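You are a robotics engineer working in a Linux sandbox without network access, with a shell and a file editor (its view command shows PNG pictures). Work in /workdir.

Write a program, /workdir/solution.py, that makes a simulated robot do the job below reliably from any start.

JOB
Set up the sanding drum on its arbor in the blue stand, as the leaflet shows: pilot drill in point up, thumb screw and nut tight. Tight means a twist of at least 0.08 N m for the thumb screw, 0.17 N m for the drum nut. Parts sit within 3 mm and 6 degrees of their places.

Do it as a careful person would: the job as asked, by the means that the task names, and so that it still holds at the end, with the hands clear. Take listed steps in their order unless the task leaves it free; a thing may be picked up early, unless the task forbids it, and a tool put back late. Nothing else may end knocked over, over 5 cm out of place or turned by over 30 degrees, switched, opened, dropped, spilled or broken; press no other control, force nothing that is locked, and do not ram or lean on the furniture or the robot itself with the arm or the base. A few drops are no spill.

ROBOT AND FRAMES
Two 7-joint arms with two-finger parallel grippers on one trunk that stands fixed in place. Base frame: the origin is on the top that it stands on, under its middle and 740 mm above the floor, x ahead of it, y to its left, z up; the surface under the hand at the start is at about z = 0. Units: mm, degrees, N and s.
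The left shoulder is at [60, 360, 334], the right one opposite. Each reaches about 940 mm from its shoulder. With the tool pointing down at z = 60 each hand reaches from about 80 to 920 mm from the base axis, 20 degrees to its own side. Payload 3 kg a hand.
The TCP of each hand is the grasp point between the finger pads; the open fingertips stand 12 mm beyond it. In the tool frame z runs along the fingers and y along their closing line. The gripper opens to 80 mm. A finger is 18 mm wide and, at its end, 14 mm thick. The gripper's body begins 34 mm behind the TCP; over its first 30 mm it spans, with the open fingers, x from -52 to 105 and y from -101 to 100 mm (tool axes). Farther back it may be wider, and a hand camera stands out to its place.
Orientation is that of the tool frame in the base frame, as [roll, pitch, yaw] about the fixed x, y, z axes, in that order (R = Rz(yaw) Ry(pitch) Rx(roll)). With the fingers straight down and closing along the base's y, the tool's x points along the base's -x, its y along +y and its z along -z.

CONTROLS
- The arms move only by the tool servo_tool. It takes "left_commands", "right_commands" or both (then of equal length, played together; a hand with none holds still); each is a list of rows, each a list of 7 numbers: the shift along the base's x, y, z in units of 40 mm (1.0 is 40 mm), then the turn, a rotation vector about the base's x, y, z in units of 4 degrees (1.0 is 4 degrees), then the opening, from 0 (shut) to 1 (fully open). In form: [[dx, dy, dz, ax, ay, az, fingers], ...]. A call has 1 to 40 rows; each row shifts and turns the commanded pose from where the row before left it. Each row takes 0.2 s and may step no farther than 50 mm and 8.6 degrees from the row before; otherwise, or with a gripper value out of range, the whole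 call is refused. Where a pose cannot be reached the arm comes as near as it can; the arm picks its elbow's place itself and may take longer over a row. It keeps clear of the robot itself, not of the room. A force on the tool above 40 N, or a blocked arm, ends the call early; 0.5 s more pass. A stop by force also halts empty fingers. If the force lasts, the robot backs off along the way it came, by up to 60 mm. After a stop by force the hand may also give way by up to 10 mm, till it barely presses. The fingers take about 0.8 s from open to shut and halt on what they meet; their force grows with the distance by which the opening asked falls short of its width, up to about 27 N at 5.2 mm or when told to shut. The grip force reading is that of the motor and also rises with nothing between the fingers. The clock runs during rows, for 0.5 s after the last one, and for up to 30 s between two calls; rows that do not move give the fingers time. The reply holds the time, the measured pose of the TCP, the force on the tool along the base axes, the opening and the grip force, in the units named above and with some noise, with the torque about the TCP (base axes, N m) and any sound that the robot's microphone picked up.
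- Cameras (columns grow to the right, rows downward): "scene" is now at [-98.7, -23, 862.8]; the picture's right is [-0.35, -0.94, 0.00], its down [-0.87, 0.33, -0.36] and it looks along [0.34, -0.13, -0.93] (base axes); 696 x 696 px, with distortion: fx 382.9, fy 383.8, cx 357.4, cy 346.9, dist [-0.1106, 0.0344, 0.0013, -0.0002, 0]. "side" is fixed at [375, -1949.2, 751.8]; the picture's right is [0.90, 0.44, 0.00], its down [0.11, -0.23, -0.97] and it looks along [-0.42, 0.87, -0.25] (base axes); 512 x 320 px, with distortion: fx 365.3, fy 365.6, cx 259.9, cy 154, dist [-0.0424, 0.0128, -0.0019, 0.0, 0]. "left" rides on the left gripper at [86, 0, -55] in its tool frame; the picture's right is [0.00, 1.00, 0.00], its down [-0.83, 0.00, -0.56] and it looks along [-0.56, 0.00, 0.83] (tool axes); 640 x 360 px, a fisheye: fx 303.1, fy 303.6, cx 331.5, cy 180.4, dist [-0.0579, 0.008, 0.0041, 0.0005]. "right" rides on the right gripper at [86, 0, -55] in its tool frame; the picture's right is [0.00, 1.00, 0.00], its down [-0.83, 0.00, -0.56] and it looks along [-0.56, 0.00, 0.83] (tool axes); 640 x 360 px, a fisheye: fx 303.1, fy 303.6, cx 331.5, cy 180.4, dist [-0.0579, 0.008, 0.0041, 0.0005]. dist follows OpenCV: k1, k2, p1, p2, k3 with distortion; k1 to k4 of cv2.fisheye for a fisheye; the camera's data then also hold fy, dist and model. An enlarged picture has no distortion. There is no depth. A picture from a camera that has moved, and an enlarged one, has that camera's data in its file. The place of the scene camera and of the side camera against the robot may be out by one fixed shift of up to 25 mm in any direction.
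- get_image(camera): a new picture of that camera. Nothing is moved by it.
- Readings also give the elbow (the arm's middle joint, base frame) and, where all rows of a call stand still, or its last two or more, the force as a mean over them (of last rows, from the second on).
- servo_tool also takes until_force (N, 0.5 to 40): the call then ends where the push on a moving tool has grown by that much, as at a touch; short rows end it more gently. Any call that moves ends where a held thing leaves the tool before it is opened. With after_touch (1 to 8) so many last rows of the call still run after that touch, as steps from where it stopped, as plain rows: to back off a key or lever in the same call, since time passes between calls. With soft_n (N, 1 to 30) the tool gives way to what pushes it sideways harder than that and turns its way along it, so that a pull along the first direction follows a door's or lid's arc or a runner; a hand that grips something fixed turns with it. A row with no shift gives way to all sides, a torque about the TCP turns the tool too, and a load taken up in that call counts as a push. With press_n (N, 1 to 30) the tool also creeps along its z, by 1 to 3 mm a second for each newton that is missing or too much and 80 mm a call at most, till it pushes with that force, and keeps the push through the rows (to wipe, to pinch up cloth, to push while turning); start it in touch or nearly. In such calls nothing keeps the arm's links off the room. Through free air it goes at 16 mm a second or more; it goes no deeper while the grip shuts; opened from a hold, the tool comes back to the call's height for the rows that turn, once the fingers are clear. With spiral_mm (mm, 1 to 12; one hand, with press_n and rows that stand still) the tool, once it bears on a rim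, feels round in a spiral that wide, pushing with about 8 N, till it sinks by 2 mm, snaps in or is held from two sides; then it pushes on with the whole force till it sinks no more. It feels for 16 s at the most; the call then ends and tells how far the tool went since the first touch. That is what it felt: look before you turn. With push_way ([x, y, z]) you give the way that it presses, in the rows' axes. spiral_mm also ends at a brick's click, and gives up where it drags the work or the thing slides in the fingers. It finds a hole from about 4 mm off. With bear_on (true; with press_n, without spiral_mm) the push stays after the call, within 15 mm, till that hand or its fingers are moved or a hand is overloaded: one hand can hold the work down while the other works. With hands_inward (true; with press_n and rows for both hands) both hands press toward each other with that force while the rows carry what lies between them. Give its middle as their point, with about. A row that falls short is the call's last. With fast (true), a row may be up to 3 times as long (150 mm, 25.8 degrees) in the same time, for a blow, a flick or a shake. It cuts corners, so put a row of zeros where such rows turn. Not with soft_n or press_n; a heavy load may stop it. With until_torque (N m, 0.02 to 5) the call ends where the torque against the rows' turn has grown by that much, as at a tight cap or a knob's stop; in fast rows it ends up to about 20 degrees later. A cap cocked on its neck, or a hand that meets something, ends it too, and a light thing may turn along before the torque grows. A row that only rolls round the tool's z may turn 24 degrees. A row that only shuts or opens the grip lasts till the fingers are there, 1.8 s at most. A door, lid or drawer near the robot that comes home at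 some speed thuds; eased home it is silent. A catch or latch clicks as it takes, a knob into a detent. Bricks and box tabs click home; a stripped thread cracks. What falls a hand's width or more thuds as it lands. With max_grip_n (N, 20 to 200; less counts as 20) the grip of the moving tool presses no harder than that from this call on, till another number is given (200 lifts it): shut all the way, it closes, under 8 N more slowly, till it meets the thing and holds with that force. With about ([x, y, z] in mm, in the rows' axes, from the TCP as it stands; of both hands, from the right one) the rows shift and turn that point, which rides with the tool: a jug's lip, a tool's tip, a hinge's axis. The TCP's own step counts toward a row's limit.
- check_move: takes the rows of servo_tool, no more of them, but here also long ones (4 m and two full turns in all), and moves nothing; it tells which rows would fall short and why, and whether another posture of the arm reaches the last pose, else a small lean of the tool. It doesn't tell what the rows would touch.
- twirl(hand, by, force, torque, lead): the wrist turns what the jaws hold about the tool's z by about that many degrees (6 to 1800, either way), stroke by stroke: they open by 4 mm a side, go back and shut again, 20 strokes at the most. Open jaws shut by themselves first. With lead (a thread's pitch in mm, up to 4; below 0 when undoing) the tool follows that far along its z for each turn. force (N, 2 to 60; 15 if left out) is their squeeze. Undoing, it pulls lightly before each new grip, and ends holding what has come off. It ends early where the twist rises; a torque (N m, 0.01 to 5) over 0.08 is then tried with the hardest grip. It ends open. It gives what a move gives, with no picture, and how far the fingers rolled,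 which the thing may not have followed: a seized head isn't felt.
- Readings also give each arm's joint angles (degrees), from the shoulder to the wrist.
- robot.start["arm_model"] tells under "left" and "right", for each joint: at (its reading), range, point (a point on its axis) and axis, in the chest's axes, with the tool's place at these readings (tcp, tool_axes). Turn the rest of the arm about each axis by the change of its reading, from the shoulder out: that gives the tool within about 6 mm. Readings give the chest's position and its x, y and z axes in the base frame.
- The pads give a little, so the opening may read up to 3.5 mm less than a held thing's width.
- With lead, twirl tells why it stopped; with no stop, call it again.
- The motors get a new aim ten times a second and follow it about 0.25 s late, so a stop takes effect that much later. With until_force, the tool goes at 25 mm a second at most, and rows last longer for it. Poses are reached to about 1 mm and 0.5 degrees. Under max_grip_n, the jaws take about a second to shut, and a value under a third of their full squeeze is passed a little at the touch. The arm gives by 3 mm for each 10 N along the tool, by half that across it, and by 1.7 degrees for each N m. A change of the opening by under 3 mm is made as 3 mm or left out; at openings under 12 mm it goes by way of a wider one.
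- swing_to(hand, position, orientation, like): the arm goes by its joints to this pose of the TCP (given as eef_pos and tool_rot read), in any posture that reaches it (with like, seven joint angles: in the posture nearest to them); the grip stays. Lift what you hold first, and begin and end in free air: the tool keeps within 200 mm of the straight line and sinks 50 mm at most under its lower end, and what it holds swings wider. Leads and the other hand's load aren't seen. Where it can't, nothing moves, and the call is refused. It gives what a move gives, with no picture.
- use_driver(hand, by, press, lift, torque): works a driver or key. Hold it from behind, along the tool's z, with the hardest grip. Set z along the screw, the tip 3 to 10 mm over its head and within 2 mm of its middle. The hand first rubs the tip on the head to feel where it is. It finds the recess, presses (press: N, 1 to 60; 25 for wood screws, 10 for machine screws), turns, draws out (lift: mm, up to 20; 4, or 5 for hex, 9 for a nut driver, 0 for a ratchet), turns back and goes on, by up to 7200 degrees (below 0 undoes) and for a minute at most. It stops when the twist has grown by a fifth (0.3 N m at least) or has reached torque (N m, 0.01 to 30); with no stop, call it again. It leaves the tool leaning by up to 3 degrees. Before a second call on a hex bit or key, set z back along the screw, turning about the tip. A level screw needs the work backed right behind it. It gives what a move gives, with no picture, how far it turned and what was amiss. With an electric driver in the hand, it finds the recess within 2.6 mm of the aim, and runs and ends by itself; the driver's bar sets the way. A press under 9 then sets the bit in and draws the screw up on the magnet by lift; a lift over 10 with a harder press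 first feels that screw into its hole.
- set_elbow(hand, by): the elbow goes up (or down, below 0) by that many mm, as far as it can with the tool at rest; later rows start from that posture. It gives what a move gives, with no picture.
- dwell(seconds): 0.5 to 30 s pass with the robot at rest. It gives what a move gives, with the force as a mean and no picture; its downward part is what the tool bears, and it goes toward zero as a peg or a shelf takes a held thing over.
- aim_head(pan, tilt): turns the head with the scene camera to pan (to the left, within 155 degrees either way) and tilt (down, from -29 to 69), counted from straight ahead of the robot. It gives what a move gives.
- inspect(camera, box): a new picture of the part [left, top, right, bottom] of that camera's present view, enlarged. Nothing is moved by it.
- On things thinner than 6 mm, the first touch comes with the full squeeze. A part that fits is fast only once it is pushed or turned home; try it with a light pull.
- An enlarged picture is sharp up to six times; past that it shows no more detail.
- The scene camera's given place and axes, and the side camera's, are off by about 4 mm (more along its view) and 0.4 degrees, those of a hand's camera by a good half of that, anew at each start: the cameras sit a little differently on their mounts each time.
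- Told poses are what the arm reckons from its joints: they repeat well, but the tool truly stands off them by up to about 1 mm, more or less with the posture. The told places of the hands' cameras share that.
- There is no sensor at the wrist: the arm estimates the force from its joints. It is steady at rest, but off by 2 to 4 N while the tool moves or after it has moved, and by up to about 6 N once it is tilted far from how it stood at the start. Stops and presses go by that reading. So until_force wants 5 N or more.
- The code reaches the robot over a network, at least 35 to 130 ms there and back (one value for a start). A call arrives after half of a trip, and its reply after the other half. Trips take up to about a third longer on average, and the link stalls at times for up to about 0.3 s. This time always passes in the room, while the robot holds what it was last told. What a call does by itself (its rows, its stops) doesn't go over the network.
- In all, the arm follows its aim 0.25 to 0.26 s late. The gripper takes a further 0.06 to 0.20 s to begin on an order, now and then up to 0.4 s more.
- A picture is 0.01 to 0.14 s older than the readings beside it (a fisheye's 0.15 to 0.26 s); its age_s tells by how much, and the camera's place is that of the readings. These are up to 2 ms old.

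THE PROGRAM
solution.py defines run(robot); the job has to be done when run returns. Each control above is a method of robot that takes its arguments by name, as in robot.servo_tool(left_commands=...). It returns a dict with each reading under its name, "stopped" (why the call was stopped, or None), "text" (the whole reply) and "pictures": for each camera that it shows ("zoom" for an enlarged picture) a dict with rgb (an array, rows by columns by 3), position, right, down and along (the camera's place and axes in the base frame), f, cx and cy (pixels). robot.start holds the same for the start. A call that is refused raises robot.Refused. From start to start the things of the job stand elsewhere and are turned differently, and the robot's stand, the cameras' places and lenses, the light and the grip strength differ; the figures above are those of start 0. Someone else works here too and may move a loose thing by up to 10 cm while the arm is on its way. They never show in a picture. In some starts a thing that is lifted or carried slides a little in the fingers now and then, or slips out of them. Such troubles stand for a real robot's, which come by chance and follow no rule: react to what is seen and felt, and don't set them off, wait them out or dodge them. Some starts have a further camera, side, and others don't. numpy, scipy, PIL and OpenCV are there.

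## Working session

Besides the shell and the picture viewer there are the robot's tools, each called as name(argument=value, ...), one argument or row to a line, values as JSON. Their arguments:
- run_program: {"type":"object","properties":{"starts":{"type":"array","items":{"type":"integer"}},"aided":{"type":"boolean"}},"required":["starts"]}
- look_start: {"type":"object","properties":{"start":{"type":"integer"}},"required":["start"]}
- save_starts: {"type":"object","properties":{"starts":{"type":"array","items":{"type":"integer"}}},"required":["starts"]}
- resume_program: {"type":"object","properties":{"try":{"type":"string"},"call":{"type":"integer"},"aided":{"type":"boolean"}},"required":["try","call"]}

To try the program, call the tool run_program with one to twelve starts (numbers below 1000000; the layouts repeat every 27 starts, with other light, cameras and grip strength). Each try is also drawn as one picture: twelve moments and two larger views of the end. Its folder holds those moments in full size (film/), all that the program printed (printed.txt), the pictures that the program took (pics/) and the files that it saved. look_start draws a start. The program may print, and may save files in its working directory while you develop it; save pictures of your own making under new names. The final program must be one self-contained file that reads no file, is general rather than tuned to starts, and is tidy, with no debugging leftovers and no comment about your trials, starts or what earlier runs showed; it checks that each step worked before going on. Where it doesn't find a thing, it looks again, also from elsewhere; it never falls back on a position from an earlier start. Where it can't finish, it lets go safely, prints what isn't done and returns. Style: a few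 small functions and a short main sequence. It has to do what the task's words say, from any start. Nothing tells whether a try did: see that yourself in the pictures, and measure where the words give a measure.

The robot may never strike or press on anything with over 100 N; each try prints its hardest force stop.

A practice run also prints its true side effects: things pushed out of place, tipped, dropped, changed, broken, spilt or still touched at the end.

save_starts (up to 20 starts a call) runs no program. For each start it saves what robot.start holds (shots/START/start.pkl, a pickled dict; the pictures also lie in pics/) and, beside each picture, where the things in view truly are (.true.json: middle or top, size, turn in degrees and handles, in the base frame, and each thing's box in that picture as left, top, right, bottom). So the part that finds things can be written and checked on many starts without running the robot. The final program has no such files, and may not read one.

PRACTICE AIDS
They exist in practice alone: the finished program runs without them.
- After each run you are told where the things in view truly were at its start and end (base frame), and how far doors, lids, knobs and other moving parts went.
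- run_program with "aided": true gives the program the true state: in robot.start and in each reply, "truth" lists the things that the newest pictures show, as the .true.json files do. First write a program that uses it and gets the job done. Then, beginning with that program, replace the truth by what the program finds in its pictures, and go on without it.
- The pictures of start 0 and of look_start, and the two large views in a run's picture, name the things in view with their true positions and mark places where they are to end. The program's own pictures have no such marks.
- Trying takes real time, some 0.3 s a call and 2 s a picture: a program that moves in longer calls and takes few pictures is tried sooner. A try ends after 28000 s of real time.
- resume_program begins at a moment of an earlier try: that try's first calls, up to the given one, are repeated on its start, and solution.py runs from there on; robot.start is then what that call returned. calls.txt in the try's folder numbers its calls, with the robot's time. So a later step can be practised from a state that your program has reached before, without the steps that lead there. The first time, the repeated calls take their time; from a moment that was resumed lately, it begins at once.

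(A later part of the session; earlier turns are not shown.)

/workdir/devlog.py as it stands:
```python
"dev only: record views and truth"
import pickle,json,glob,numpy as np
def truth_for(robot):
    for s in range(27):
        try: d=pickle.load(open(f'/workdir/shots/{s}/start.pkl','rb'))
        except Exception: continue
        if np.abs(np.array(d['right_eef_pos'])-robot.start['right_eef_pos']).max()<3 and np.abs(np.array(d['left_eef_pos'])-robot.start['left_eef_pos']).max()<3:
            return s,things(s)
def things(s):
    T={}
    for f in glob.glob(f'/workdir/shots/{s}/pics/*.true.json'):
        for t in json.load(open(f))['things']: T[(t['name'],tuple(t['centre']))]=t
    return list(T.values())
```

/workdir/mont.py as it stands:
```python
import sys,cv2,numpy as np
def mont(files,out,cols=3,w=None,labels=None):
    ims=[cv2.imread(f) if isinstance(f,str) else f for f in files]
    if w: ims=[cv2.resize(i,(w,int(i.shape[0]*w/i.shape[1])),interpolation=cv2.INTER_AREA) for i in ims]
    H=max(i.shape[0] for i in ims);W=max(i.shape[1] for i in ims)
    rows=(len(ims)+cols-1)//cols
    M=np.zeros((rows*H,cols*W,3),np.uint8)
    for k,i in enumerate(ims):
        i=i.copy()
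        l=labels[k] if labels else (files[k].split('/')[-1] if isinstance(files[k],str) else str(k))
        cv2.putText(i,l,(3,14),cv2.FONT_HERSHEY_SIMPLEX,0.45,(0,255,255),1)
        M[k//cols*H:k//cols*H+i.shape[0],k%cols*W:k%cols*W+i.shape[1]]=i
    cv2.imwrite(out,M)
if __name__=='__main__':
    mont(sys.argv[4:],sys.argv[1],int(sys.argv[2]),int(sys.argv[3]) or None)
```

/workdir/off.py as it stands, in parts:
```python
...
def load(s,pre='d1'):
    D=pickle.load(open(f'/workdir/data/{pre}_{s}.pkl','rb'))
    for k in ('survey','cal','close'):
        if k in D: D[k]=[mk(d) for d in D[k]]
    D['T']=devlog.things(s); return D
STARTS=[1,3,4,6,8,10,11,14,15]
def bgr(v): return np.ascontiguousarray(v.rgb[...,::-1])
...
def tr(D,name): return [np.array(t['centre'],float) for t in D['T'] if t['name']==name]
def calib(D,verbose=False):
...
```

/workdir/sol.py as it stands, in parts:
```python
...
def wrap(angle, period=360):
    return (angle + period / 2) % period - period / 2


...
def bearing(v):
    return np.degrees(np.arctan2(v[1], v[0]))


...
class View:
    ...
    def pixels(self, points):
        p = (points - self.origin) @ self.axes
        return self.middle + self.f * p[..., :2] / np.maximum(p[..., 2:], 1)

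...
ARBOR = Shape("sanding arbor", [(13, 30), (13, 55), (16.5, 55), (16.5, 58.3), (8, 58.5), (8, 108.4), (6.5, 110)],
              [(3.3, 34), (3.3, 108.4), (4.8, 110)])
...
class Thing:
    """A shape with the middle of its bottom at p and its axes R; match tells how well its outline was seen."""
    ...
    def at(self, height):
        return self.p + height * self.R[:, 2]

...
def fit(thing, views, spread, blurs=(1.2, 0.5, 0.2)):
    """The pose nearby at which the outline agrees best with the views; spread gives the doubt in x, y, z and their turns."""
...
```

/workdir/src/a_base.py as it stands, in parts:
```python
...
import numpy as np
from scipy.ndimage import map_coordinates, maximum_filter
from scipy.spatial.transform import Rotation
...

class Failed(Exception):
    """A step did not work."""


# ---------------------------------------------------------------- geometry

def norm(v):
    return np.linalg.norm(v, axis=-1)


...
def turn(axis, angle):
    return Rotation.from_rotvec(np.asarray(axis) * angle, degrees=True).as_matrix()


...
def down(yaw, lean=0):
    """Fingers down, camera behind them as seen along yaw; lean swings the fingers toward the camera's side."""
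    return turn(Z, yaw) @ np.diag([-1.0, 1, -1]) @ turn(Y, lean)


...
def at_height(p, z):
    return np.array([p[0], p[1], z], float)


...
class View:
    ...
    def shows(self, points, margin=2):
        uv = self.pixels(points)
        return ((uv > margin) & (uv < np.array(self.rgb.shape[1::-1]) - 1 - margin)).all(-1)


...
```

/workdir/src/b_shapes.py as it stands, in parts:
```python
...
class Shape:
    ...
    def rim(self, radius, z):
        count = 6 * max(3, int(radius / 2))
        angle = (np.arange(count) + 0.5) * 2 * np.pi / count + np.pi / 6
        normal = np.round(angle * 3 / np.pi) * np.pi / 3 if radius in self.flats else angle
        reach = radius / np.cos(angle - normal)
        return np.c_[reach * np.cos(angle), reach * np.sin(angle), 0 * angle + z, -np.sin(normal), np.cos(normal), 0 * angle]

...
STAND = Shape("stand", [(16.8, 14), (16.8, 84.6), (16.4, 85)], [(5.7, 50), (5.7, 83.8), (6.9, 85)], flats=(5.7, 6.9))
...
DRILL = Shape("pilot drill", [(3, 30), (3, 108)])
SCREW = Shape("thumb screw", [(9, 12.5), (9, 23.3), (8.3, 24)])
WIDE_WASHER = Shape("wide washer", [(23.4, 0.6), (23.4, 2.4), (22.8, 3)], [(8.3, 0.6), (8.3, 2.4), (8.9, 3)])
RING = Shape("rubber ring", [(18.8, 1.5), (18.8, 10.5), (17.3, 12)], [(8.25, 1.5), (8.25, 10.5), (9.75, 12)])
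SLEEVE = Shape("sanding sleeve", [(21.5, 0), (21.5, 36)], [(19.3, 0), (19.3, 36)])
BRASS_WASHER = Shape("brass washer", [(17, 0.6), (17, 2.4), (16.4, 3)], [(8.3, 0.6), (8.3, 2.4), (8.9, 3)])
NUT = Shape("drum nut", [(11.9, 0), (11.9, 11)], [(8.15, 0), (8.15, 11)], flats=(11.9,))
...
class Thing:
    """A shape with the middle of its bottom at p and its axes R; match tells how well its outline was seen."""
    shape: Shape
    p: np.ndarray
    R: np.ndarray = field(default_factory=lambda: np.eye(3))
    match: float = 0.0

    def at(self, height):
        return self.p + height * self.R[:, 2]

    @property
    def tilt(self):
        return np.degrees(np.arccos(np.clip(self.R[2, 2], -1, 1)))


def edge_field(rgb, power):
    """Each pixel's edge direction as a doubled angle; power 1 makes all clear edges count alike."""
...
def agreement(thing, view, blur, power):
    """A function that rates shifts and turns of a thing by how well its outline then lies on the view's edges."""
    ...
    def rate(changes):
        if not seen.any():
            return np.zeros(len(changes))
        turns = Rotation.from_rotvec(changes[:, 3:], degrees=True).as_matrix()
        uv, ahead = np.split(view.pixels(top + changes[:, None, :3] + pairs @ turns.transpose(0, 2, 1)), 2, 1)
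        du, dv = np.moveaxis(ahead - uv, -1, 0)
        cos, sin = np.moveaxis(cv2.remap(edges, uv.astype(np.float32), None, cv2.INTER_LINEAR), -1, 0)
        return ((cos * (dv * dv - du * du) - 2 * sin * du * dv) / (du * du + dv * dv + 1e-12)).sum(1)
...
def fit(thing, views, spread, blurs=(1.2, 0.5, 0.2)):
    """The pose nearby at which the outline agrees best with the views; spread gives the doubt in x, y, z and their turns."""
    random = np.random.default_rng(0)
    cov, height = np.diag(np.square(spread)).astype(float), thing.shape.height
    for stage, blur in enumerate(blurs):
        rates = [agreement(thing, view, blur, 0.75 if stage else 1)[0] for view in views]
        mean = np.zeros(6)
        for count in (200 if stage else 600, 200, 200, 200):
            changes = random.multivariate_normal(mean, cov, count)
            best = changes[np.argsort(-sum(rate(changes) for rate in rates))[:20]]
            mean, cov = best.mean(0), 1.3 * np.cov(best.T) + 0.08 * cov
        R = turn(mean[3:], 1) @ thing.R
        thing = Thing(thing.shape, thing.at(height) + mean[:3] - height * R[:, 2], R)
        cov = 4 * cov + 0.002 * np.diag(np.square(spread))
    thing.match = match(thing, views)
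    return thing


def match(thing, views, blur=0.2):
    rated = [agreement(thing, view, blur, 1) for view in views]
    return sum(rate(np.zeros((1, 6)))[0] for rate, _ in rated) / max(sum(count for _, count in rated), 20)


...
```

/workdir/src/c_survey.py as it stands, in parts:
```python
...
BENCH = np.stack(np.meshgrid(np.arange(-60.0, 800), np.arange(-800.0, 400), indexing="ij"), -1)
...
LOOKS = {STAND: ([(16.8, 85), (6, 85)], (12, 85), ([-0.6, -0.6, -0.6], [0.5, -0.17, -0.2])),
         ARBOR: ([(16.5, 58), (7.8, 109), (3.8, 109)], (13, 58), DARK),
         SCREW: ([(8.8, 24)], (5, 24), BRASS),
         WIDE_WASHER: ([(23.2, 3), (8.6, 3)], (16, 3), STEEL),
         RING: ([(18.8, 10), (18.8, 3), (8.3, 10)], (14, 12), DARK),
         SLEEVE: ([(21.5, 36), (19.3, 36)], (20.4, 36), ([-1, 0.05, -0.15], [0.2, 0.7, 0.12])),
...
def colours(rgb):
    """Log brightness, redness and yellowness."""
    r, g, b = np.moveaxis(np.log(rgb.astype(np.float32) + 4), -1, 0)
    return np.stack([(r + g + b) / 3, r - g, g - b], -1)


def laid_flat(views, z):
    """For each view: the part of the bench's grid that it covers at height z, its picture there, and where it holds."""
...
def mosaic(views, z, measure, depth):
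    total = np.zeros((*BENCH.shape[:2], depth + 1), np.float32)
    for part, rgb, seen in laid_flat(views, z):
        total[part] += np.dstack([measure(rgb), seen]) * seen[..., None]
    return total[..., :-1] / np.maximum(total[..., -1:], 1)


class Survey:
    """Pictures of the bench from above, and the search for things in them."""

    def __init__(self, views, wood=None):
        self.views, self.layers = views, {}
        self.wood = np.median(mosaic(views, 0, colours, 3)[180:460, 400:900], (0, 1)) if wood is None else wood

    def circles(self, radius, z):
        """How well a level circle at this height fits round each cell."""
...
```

View /workdir/v/a.png

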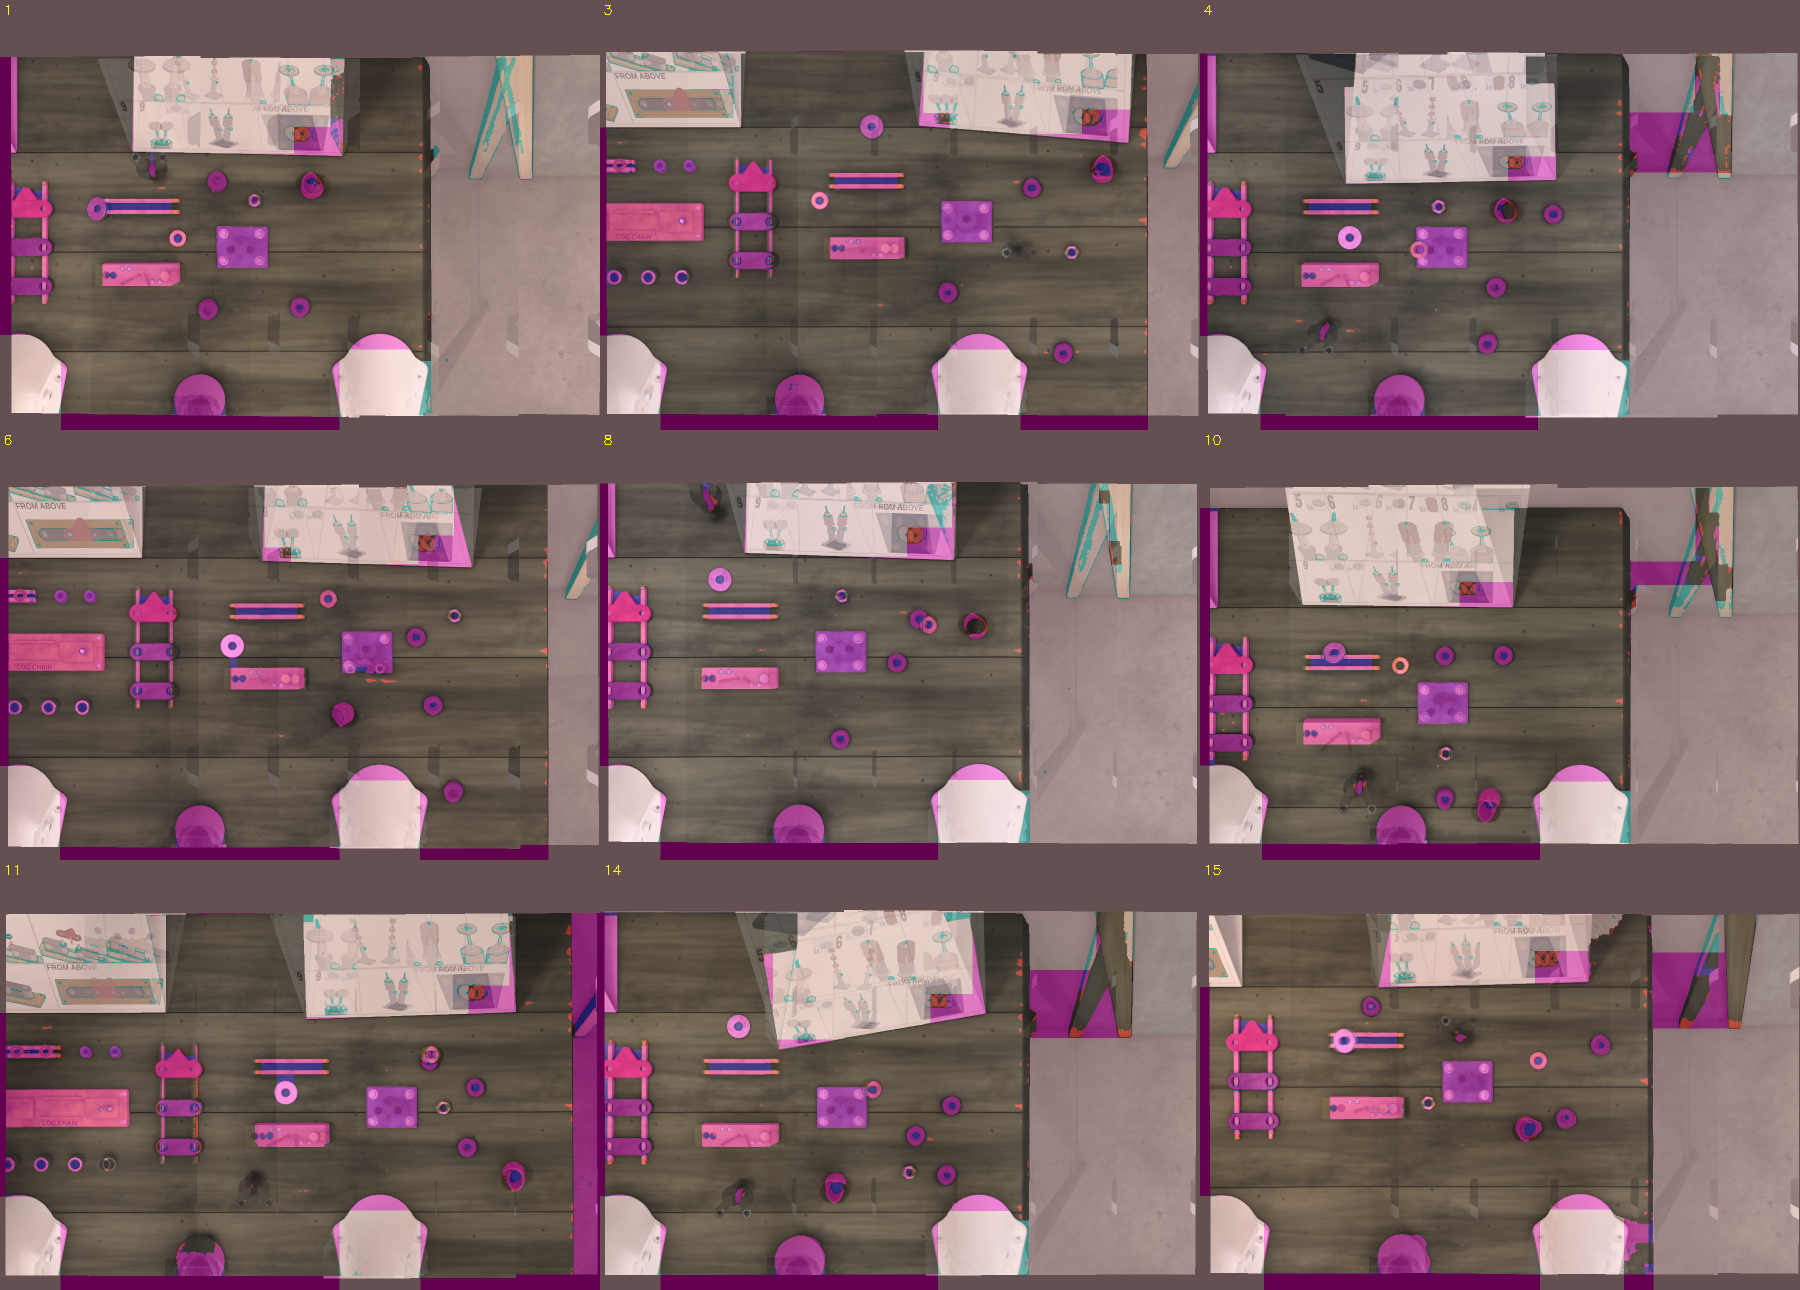

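```bash
cd /workdir && cat > t1.py <<'E'
from off import *
ims=[];lab=[]
for s in STARTS:
    D=load(s); calib(D)
    T=[t for t in D['T'] if t['name']=='sanding arbor'][0]
    V=[v for v in D['close'] if v.name=='sanding arbor']
    t=fit(Thing(ARBOR,np.array(T['centre'])-55*Z),V,[2,2,2,.5,.5,0])
    for v in V:
        u=v.pixels(t.at(42)); im=cv2.getRectSubPix((255*(bgr(v)/255.)**.6).astype(np.uint8),(220,220),(float(u[0]),float(u[1])))
        ims.append(im); lab.append(f"{s} {wrap(T['yaw']-bearing(v.origin-t.p)):.0f}")
mont(ims,'v/a.png',6,260,labels=lab)
E
python3 t1.py; cat kin.py | head -40
```

```text
import numpy as np
from scipy.spatial.transform import Rotation as Ro
def skew(a): return np.array([[0,-a[2],a[1]],[a[2],0,-a[0]],[-a[1],a[0],0]])
class Arm:
    def __init__(s,start,h):
        m=start['arm_model'][h]; c=np.array(start['chest position']); s.h=h
        s.at=np.array(m['at']); s.lim=np.array(m['range']); s.pt=np.array(m['point'])+c
        s.ax=np.array(m['axis']); s.ax/=np.linalg.norm(s.ax,axis=1)[:,None]
        s.tcp=np.array(m['tcp'])+c; s.R=Ro.from_matrix(np.array(m['tool_axes']).T).as_matrix()
        s.K=np.array([skew(a) for a in s.ax]); s.K2=s.K@s.K
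    def fk(s,q):
        q=np.atleast_2d(q); n=len(q); t=np.radians(q-s.at)
        R=np.tile(np.eye(3),(n,1,1)); p=np.zeros((n,3)); P=[];A=[]
        for j in range(7):
            P.append(R@s.pt[j]+p); A.append(R@s.ax[j])
            Rj=np.eye(3)+np.sin(t[:,j,None,None])*s.K[j]+(1-np.cos(t[:,j,None,None]))*s.K2[j]
            R=R@Rj; p=P[-1]-R@s.pt[j]
        return R@s.tcp+p,R@s.R,np.stack(P,1),np.stack(A,1)
    def ik(s,p,R,q,it=60,margin=3):
        q=np.array(q,float)
        for i in range(it):
            pe,Re,P,A=s.fk(q)
            e=np.hstack([(p-pe)/300,Ro.from_matrix(R@Re.transpose(0,2,1)).as_rotvec()])
            J=np.concatenate([np.cross(A,pe[:,None]-P)/300,A],2).transpose(0,2,1)
            for k in range(2):
                dq=(J.transpose(0,2,1)@np.linalg.solve(J@J.transpose(0,2,1)+1e-3*np.eye(6),e[...,None]))[...,0]
                stuck=((q<=s.lim[:,0]+margin)&(dq<0))|((q>=s.lim[:,1]-margin)&(dq>0))
                J=J*~stuck[:,None,:]
            dq=np.degrees(dq); dq/=np.maximum(1,np.abs(dq).max(1,keepdims=True)/25)
            q=np.clip(q+dq,s.lim[:,0]+margin,s.lim[:,1]-margin)
        return q,np.linalg.norm(e,axis=1)<0.003
```

View /workdir/v/a.png

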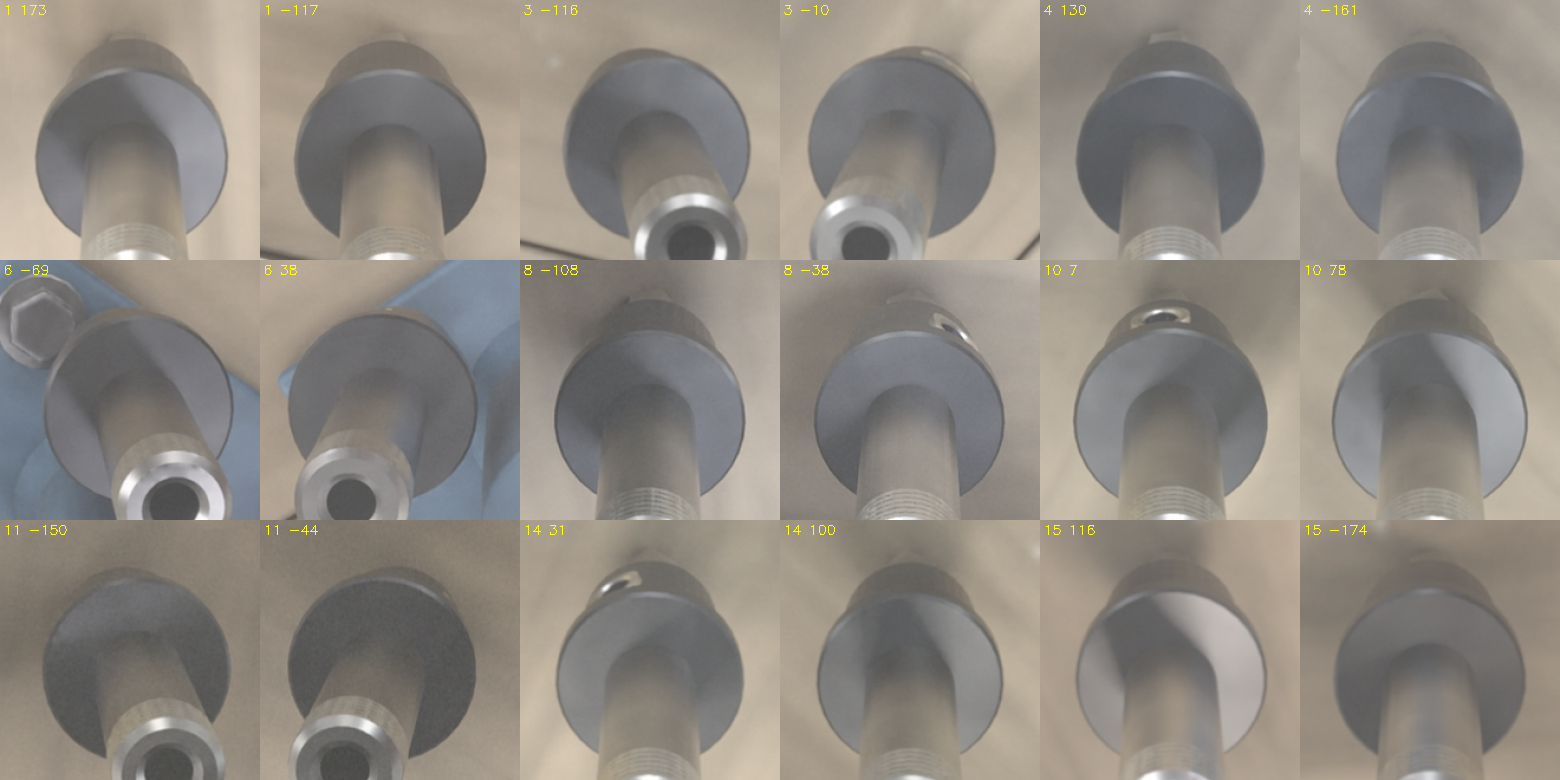

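```bash
cd /workdir
python3 - <<'E'
import re
p='/workdir/src/a_base.py'; s=open(p).read()
s=s.replace("from scipy.ndimage import map_coordinates, maximum_filter","from scipy.ndimage import maximum_filter, minimum_filter")
s=s.replace('''class Failed(Exception):
    """A step did not work."""
''','''class Failed(Exception):
    """A step did not work."""


def log(*a): pass
''')
open(p,'w').write(s)
p='/workdir/src/c_survey.py'; s=open(p).read()
s=s[:s.index('class Survey:')]+'''def opened(mask, size):
    return maximum_filter(minimum_filter(mask, size), size)


def columns(cells, heights, step=25):
    """Points that fill upright columns from their tops down."""
    return np.concatenate([np.c_[cells, heights - drop][heights >= drop] for drop in range(0, 500, step)])


class Survey:
    """Pictures of the bench from above, and the search for things in them."""

    def __init__(self, views):
        self.views, self.layers = views, {}
        self.wood = np.median(mosaic(views, 0, colours, 3)[180:460, 400:900], (0, 1))

    def circles(self, radius, z):
        """How well a level circle at this height fits round each cell."""
        if z not in self.layers:
            self.layers[z] = mosaic(self.views, z, lambda rgb: edge_field(rgb, 1), 2)
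        v, u = np.mgrid[-30:31, -30:31]
        band, angle = np.exp(-0.5 * ((np.hypot(u, v) - radius) / 0.8) ** 2), 2 * np.arctan2(v, u)
        return sum(cv2.filter2D(self.layers[z][..., k], -1, band * wave(angle) / band.sum()) for k, wave in enumerate((np.cos, np.sin)))

    def off_colour(self, thing):
        """How far the thing's face is from its shape's colour, in the view where it is nearest."""
        _, face, (low, high) = LOOKS[thing.shape]
        points, misses = thing.p + thing.shape.rim(*face)[:, :3] @ thing.R.T, [9]
        for view in self.views:
            if view.shows(points).all():
                u, v = view.pixels(points).round().astype(int).T
                colour = colours(view.rgb[v, u]) - self.wood
                misses.append(np.percentile(norm((colour - np.clip(colour, low, high)) * [0.3, 1, 1]), 60))
        return min(misses)

    def showing(self, thing):
        return [view for view in self.views if view.shows(thing.at(thing.shape.height), 15)]

    def search(self, shape, floors):
        """The places that look most like the shape, each fitted and rated."""
        scores = np.array([np.mean([self.circles(r, floor + z) for r, z in LOOKS[shape][0]], 0) for floor in floors])
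        best, found = scores.max(0), []
        cells = np.argwhere((best == maximum_filter(best, 17)) & (best > 0.15))
        for i, j in cells[np.argsort(-best[tuple(cells.T)])[:25]]:
            thing = Thing(shape, at_height(BENCH[i, j], floors[scores[:, i, j].argmax()]))
            if len(found) < 6 and self.off_colour(thing) < 0.2:
                thing = refit(thing, self.showing(thing))
                thing.match -= 2 * self.off_colour(thing)
                found.append(thing)
        return found

    def drill_near(self, point):
        """The upright rod that shows best within a hand's width of the point."""
        drill = Thing(DRILL, at_height(point, 4))
        shifts = np.mgrid[-70:71:1.5, -70:71:1.5].reshape(2, -1).T
        rating = sum(agreement(drill, view, 0.7, 1)[0](np.pad(shifts, [(0, 0), (0, 4)])) for view in self.showing(drill))
        drill.p[:2] += shifts[rating.argmax()]
        return refit(drill, self.showing(drill))

    def obstacles(self, front):
        """Points on whatever lies on the wood, and in the leaflets and the wall that rise somewhere beyond x = front."""
        wood, x = np.zeros(BENCH.shape[:2], bool), BENCH[..., 0]
        for part, rgb, seen in laid_flat(self.views, 0):
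            wood[part] |= seen & (norm((colours(cv2.blur(rgb, (3, 3))) - self.wood)[..., 1:]) < 0.075)
        low = opened(~wood, 5)
        wood = opened(~low, 21)
        height = np.minimum(2 * np.maximum.accumulate(opened(~wood & (x > front), (35, 75))).cumsum(0), 270)
        height[x > x[opened(wood, 61)].max()] = 475
        tall = (height > 0) & (BENCH % 15 == 0).all(-1)
        return columns(BENCH[low & (BENCH % 4 == 0).all(-1)], np.array(12.0)), columns(BENCH[tall], height[tall])
'''
s=s.replace('''def columns(cells, heights, step=25):
    """Points that fill upright columns from their tops down."""
    return np.concatenate([np.c_[cells, heights - drop][heights >= drop] for drop in range(0, 500, step)])
''','''def columns(cells, height):
    """Points that fill upright columns from their tops down."""
    tops = np.c_[cells, height + np.zeros(len(cells))]
    return np.concatenate([tops[tops[:, 2] >= drop] - drop * Z for drop in range(0, 500, 25)])
''').replace("np.array(12.0))","12)")
open(p,'w').write(s)
p='/workdir/src/b_shapes.py'; s=open(p).read()
s=s.replace('''def match(thing''','''def refit(thing, views):
    """Fits a thing that is known to a few millimetres; the flat ones may lie aslant, and the nut any way round."""
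    tilt = 15 if thing.shape.height < 5 else 4 if thing.shape.height < 15 else 1
    turns = (0, 20, 40) if thing.shape is NUT else (0,)
    tries = [Thing(thing.shape, thing.p, thing.R @ turn(Z, angle)) for angle in turns]
    return max((fit(one, views, [2, 2, 3, tilt, tilt, 8 * (thing.shape is NUT)]) for one in tries), key=lambda one: one.match)


def match(thing''')
open(p,'w').write(s)
E
cat > t1.py <<'E'
from off import *
for s in map(int,sys.argv[1:]):
    D=load(s); calib(D); S=Survey(D['survey']); t=time.time(); out=[]
    for sh,fl in ((STAND,[0]),(ARBOR,[0,8]),(SCREW,[22]),(WIDE_WASHER,[0,6,12]),(RING,[0,8]),(SLEEVE,[0,8]),(BRASS_WASHER,[0,6,12]),(NUT,[0,8])):
        F=S.search(sh,fl); T=tr(D,sh.name) if sh is not STAND else [np.r_[D['stand'][:2],42.5]]
        e=[min(norm(f.at(sh.height/2)-x) for x in T) for f in F]
        out.append(sh.name.split()[-1][:4]+' '+' '.join(f'{f.match:.2f}({d:.1f})' for f,d in zip(F,e) if d<8)+' F%.2f'%max([0]+[f.match for f,d in zip(F,e) if d>=8]))
    d=S.drill_near(tr(D,'thumb screw')[0])
    print(s,'|'.join(out),'drill',(d.at(55)-tr(D,'pilot drill')[0]).round(1),round(d.match,2),round(time.time()-t))
E
python3 t1.py 1 3 4 6 > o1.txt & sleep 1; python3 t1.py 8 10 11 14 15; wait; cat o1.txt
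```

```text
8 stan 0.67(1.9) F0.37|arbo  F0.37|scre 0.92(1.4) F0.70|wash 0.93(2.7) F0.64|ring 0.78(2.0) 0.78(2.1) 0.53(3.0) F0.50|slee 0.92(2.1) F0.29|wash 0.95(3.9) F0.47|nut 0.85(4.1) F0.56 drill [ 0.2  2.3 -3.3] 0.69 13
10 stan 0.66(1.2) F0.41|arbo 0.77(2.7) F0.31|scre 0.93(2.6) F0.72|wash 0.87(2.2) F0.58|ring 0.87(3.1) 0.83(3.3) 0.80(2.3) F0.43|slee 0.87(2.1) F0.44|wash 0.67(1.7) F0.34|nut 0.82(3.9) F0.49 drill [-0.9 -1.5 -0.5] 0.67 13
11 stan 0.61(0.1) F0.25|arbo 0.70(0.6) F0.40|scre 0.90(2.9) F0.65|wash 0.97(0.9) F0.61|ring 0.72(1.1) 0.67(1.0) F0.28|slee 0.86(1.1) F0.39|wash 0.98(0.8) F0.42|nut 0.89(1.2) F0.82 drill [-0.6  0.2 -1.6] 0.63 13
1 stan 0.65(2.7) F0.39|arbo 0.79(1.0) F0.48|scre 0.92(2.9) F0.71|wash  F0.67|ring 0.81(2.5) 0.80(1.3) 0.75(1.9) F0.55|slee 0.92(2.3) F0.31|wash 0.98(2.2) F0.55|nut 0.88(2.1) F0.57 drill [-0.1  0.5 -4.5] 0.69 15
3 stan 0.73(1.2) F0.49|arbo 0.85(6.4) F0.36|scre 0.94(2.4) F0.69|wash 0.79(2.1) F0.68|ring 0.79(0.5) 0.79(2.0) 0.72(2.1) F0.52|slee 0.90(0.8) F0.36|wash 0.98(1.2) F0.54|nut 0.94(0.9) F0.90 drill [ 1.1 -0.9 11. ] 0.77 13
4 stan 0.68(1.2) F0.39|arbo 0.76(2.1) F0.33|scre 0.93(2.9) F0.76|wash 0.99(1.8) F0.71|ring 0.83(1.8) 0.79(1.6) 0.81(2.6) F0.52|slee 0.92(1.4) F0.55|wash 0.80(1.4) F0.46|nut 0.93(0.5) F0.58 drill [-0.6  1.8 -3.7] 0.65 13
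6 stan 0.71(3.9) F0.64|arbo 0.76(1.5) F0.35|scre 0.95(1.6) F0.63|wash 0.99(0.8) F0.67|ring 0.78(1.9) 0.77(0.9) 0.78(1.9) F0.43|slee 0.90(0.7) F0.31|wash 0.97(1.8) F0.38|nut 0.90(1.2) F0.85 drill [ 16.5 -63.6  -4.8] 0.4 11/workdir/sol.py:277: RuntimeWarning: Degrees of freedom <= 0 for slice
  mean, cov = best.mean(0), 1.3 * np.cov(best.T) + 0.08 * cov
numpy/lib/_function_base_impl.py:2914: RuntimeWarning: divide by zero encountered in divide
  c *= np.true_divide(1, fact)
numpy/lib/_function_base_impl.py:2914: RuntimeWarning: invalid value encountered in multiply
  c *= np.true_divide(1, fact)
Traceback (most recent call last):
  File "/workdir/t1.py", line 5, in <module>
    F=S.search(sh,fl); T=tr(D,sh.name) if sh is not STAND else [np.r_[D['stand'][:2],42.5]]
  File "/workdir/sol.py", line 402, in search
    thing = refit(thing, self.showing(thing))
  File "/workdir/sol.py", line 290, in refit
    return max((fit(one, views, [2, 2, 3, tilt, tilt, 8 * (thing.shape is NUT)]) for one in tries), key=lambda one: one.match)
  File "/workdir/sol.py", line 290, in <genexpr>
    return max((fit(one, views, [2, 2, 3, tilt, tilt, 8 * (thing.shape is NUT)]) for one in tries), key=lambda one: one.match)
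                ~~~^^^^^^^^^^^^^^^^^^^^^^^^^^^^^^^^^^^^^^^^^^^^^^^^^^^^^^^^^^^^^
  File "/workdir/sol.py", line 275, in fit
    changes = random.multivariate_normal(mean, cov, count)
  File "numpy/random/_generator.pyx", line 3918, in numpy.random._generator.Generator.multivariate_normal
numpy.linalg.LinAlgError: SVD did not converge
```

```bash
cd /workdir && python3 - <<'E'
p='/workdir/src/b_shapes.py'; s=open(p).read()
s=s.replace("np.argsort(-sum(rate(changes) for rate in rates))","np.argsort(-sum((rate(changes) for rate in rates), np.zeros(count)))")
s=s.replace('''    tilt = 15 if thing.shape.height < 5 else 4 if thing.shape.height < 15 else 1
    turns = (0, 20, 40) if thing.shape is NUT else (0,)
    tries = [Thing(thing.shape, thing.p, thing.R @ turn(Z, angle)) for angle in turns]
    return max((fit(one, views, [2, 2, 3, tilt, tilt, 8 * (thing.shape is NUT)]) for one in tries), key=lambda one: one.match)
''','''    if thing.shape is NUT:
        tries = sorted((fit(thing.spun(angle), views, [2, 2, 3, 4, 4, 8]) for angle in (0, 20, 40)), key=lambda nut: nut.match)
        tries[-1].match = min(tries[-1].match, 4 * (tries[-1].match - match(tries[-1].spun(30), views)))
        return tries[-1]
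    tilt = 15 if thing.shape.height < 5 else 4 if thing.shape.height < 15 else 1
    return fit(thing, views, [2, 2, 3, tilt, tilt, 0])
''')
s=s.replace('''    @property
    def tilt''','''    def spun(self, angle):
        return Thing(self.shape, self.p, self.R @ turn(Z, angle), self.match)

    @property
    def tilt''')
open(p,'w').write(s)
E
cat > t2.py <<'E'
from off import *
for s in (3,6,11,14,15):
    D=load(s); calib(D); S=Survey(D['survey'])
    print(s,[(tuple(f.p[:2].round().astype(int).tolist()),round(float(f.match),2),round(float(match(f,S.showing(f))-match(f.spun(30),S.showing(f))),2)) for f in S.search(NUT,[0,8])])
D=load(1); calib(D); S=Survey(D['survey']); sh=WIDE_WASHER; floors=[0,6,12]
scores = np.array([np.mean([S.circles(r, floor + z) for r, z in LOOKS[sh][0]], 0) for floor in floors])
best=scores.max(0)
cells = np.argwhere((best == maximum_filter(best, 17)) & (best > 0.15))
for i, j in cells[np.argsort(-best[tuple(cells.T)])[:12]]:
    thing = Thing(sh, at_height(BENCH[i, j], floors[scores[:, i, j].argmax()])); f=refit(thing,S.showing(thing))
    print(thing.p,best[i,j].round(2),round(S.off_colour(thing),2),f.p,round(f.tilt),round(f.match,2))
E
python3 t2.py
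```

```text
3 [((295, -545), 0.94, 0.24), ((254, 225), 0.08, 0.02), ((479, 227), -0.03, -0.0), ((252, 289), -0.02, -0.01), ((249, 358), 0.02, 0.0), ((328, -370), -0.12, 0.01)]
6 [((428, -512), 0.86, 0.22), ((253, 224), 0.04, 0.01), ((251, 291), 0.15, 0.04), ((246, 370), 0.2, 0.05), ((381, -369), -0.01, 0.03), ((279, 127), 0.06, 0.02)]
11 [((304, -489), 0.87, 0.22), ((414, 170), -0.37, 0.0), ((201, 241), 0.13, 0.03), ((197, 181), 0.09, 0.02), ((201, 305), 0.02, 0.01), ((333, -346), 0.28, 0.08)]
14 [((175, -221), 0.76, 0.19), ((332, -48), 0.04, 0.02), ((277, -122), -0.08, 0.02), ((333, -118), 0.33, 0.08), ((276, -47), -0.01, 0.03), ((304, 307), 0.11, 0.03)]
15 [((314, -58), 0.85, 0.21), ((327, -171), -0.07, 0.0), ((383, -173), 0.0, 0.01), ((385, -98), -0.02, 0.02), ((328, -96), 0.09, 0.02), ((284, 307), 0.23, 0.06)]
[437. -35.   0.] 0.64 0.0 [438.43 -35.19  -6.67] 20 0.67
[ 185. -200.    0.] 0.63 0.0 [ 183.11 -200.41   -7.28] 17 0.65
[322.  43.   0.] 0.6 0.01 [322.44  43.28   0.2 ] 19 0.46
[181. -17.   6.] 0.56 0.0 [181.29 -15.87   0.56] 17 0.61
[379. 201.  12.] 0.53 0.0 [381.07 203.47  -0.91] 15 0.64
[331. -49.   0.] 0.49 0.11 [329.61 -48.12   2.47] 18 0.26
[ 397. -111.    6.] 0.49 0.02 [ 397.02 -110.96    8.14] 32 0.35
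[ 431. -228.    6.] 0.47 0.17 [ 429.74 -226.53   13.8 ] 48 0.57
[229. 310.   6.] 0.46 0.0 [221.56 324.33 -26.81] 43 0.43
[305. 312.   0.] 0.45 0.0 [302.38 329.   -40.78] 20 0.33
[ 331. -121.    6.] 0.44 0.12 [ 330.36 -121.85    9.43] 48 0.34
[ 280. -122.    6.] 0.43 0.12 [ 281.96 -119.28    7.11] 35 0.28
```

```bash
cd /workdir && python3 - <<'E'
p='/workdir/src/b_shapes.py'; s=open(p).read()
a=s.index('def refit'); b=s.index('def match(thing')
s=s[:a]+'''def refit(thing, views):
    """Fits a thing that is known to a few millimetres; washers may lie aslant, and the nut any way round."""
    tilt, spin, tries = 1 if thing.shape.height > 15 else 5, 0, [thing]
    if thing.shape is NUT:
        spin, tries = 8, [thing.spun(angle) for angle in (0, 20, 40)]
    elif thing.shape.height < 5 and match(thing, views, 0.6) < 0.7:
        tries += [Thing(thing.shape, at_height(thing.p, 8), turn(axis, 20)) for axis in (X, Y, -X, -Y)]
    best = max((fit(one, views, [2, 2, 3, tilt, tilt, spin]) for one in tries), key=lambda one: one.match)
    if spin:
        best.match = min(best.match, 5 * (best.match - match(best.spun(30), views)))
    return best


'''+s[b:]
open(p,'w').write(s)
E
cat > t1.py <<'E'
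from off import *
for s in map(int,sys.argv[1:]):
    D=load(s); calib(D); S=Survey(D['survey']); t=time.time(); out=[]
    for sh,fl in ((WIDE_WASHER,[0,6,12]),(BRASS_WASHER,[0,6,12])):
        F=S.search(sh,fl); T=tr(D,sh.name) if sh is not STAND else [np.r_[D['stand'][:2],42.5]]
        e=[min(norm(f.at(sh.height/2)-x) for x in T) for f in F]
        out.append(sh.name.split()[-1][:4]+' '+' '.join(f'{f.match:.2f}({d:.1f},t{f.tilt:.0f})' for f,d in zip(F,e) if d<8)+' F%.2f'%max([0]+[f.match for f,d in zip(F,e) if d>=8 and f.p[2]>-4]))
    print(s,'|'.join(out),round(time.time()-t))
E
python3 t1.py 1 3 4 6 > o1.txt & sleep 1; python3 t1.py 8 10 11 14 15; wait; cat o1.txt
```

```text
8 wash 0.93(2.7,t2) F0.64|wash 0.95(4.4,t27) F0.41 9
10 wash 0.87(2.1,t24) F0.69|wash 0.67(1.7,t2) F0.62 10
11 wash 0.97(0.9,t1) F0.17|wash 0.98(0.8,t0) F0.52 10
14 wash 0.95(0.9,t1) F0.67|wash 0.97(1.4,t17) F0.55 10
15 wash 0.93(1.4,t2) F0.76|wash 0.97(1.0,t0) F0.42 8
1 wash 0.83(6.9,t16) F0.65|wash 0.98(2.3,t0) F0.56 12
3 wash 0.79(2.1,t1) F0.69|wash 0.98(1.2,t0) F0.41 9
4 wash 0.99(1.8,t1) F0.71|wash 0.80(1.9,t7) F0.51 10
6 wash 0.99(0.8,t2) F0.68|wash 0.97(1.8,t1) F0.41 8
```

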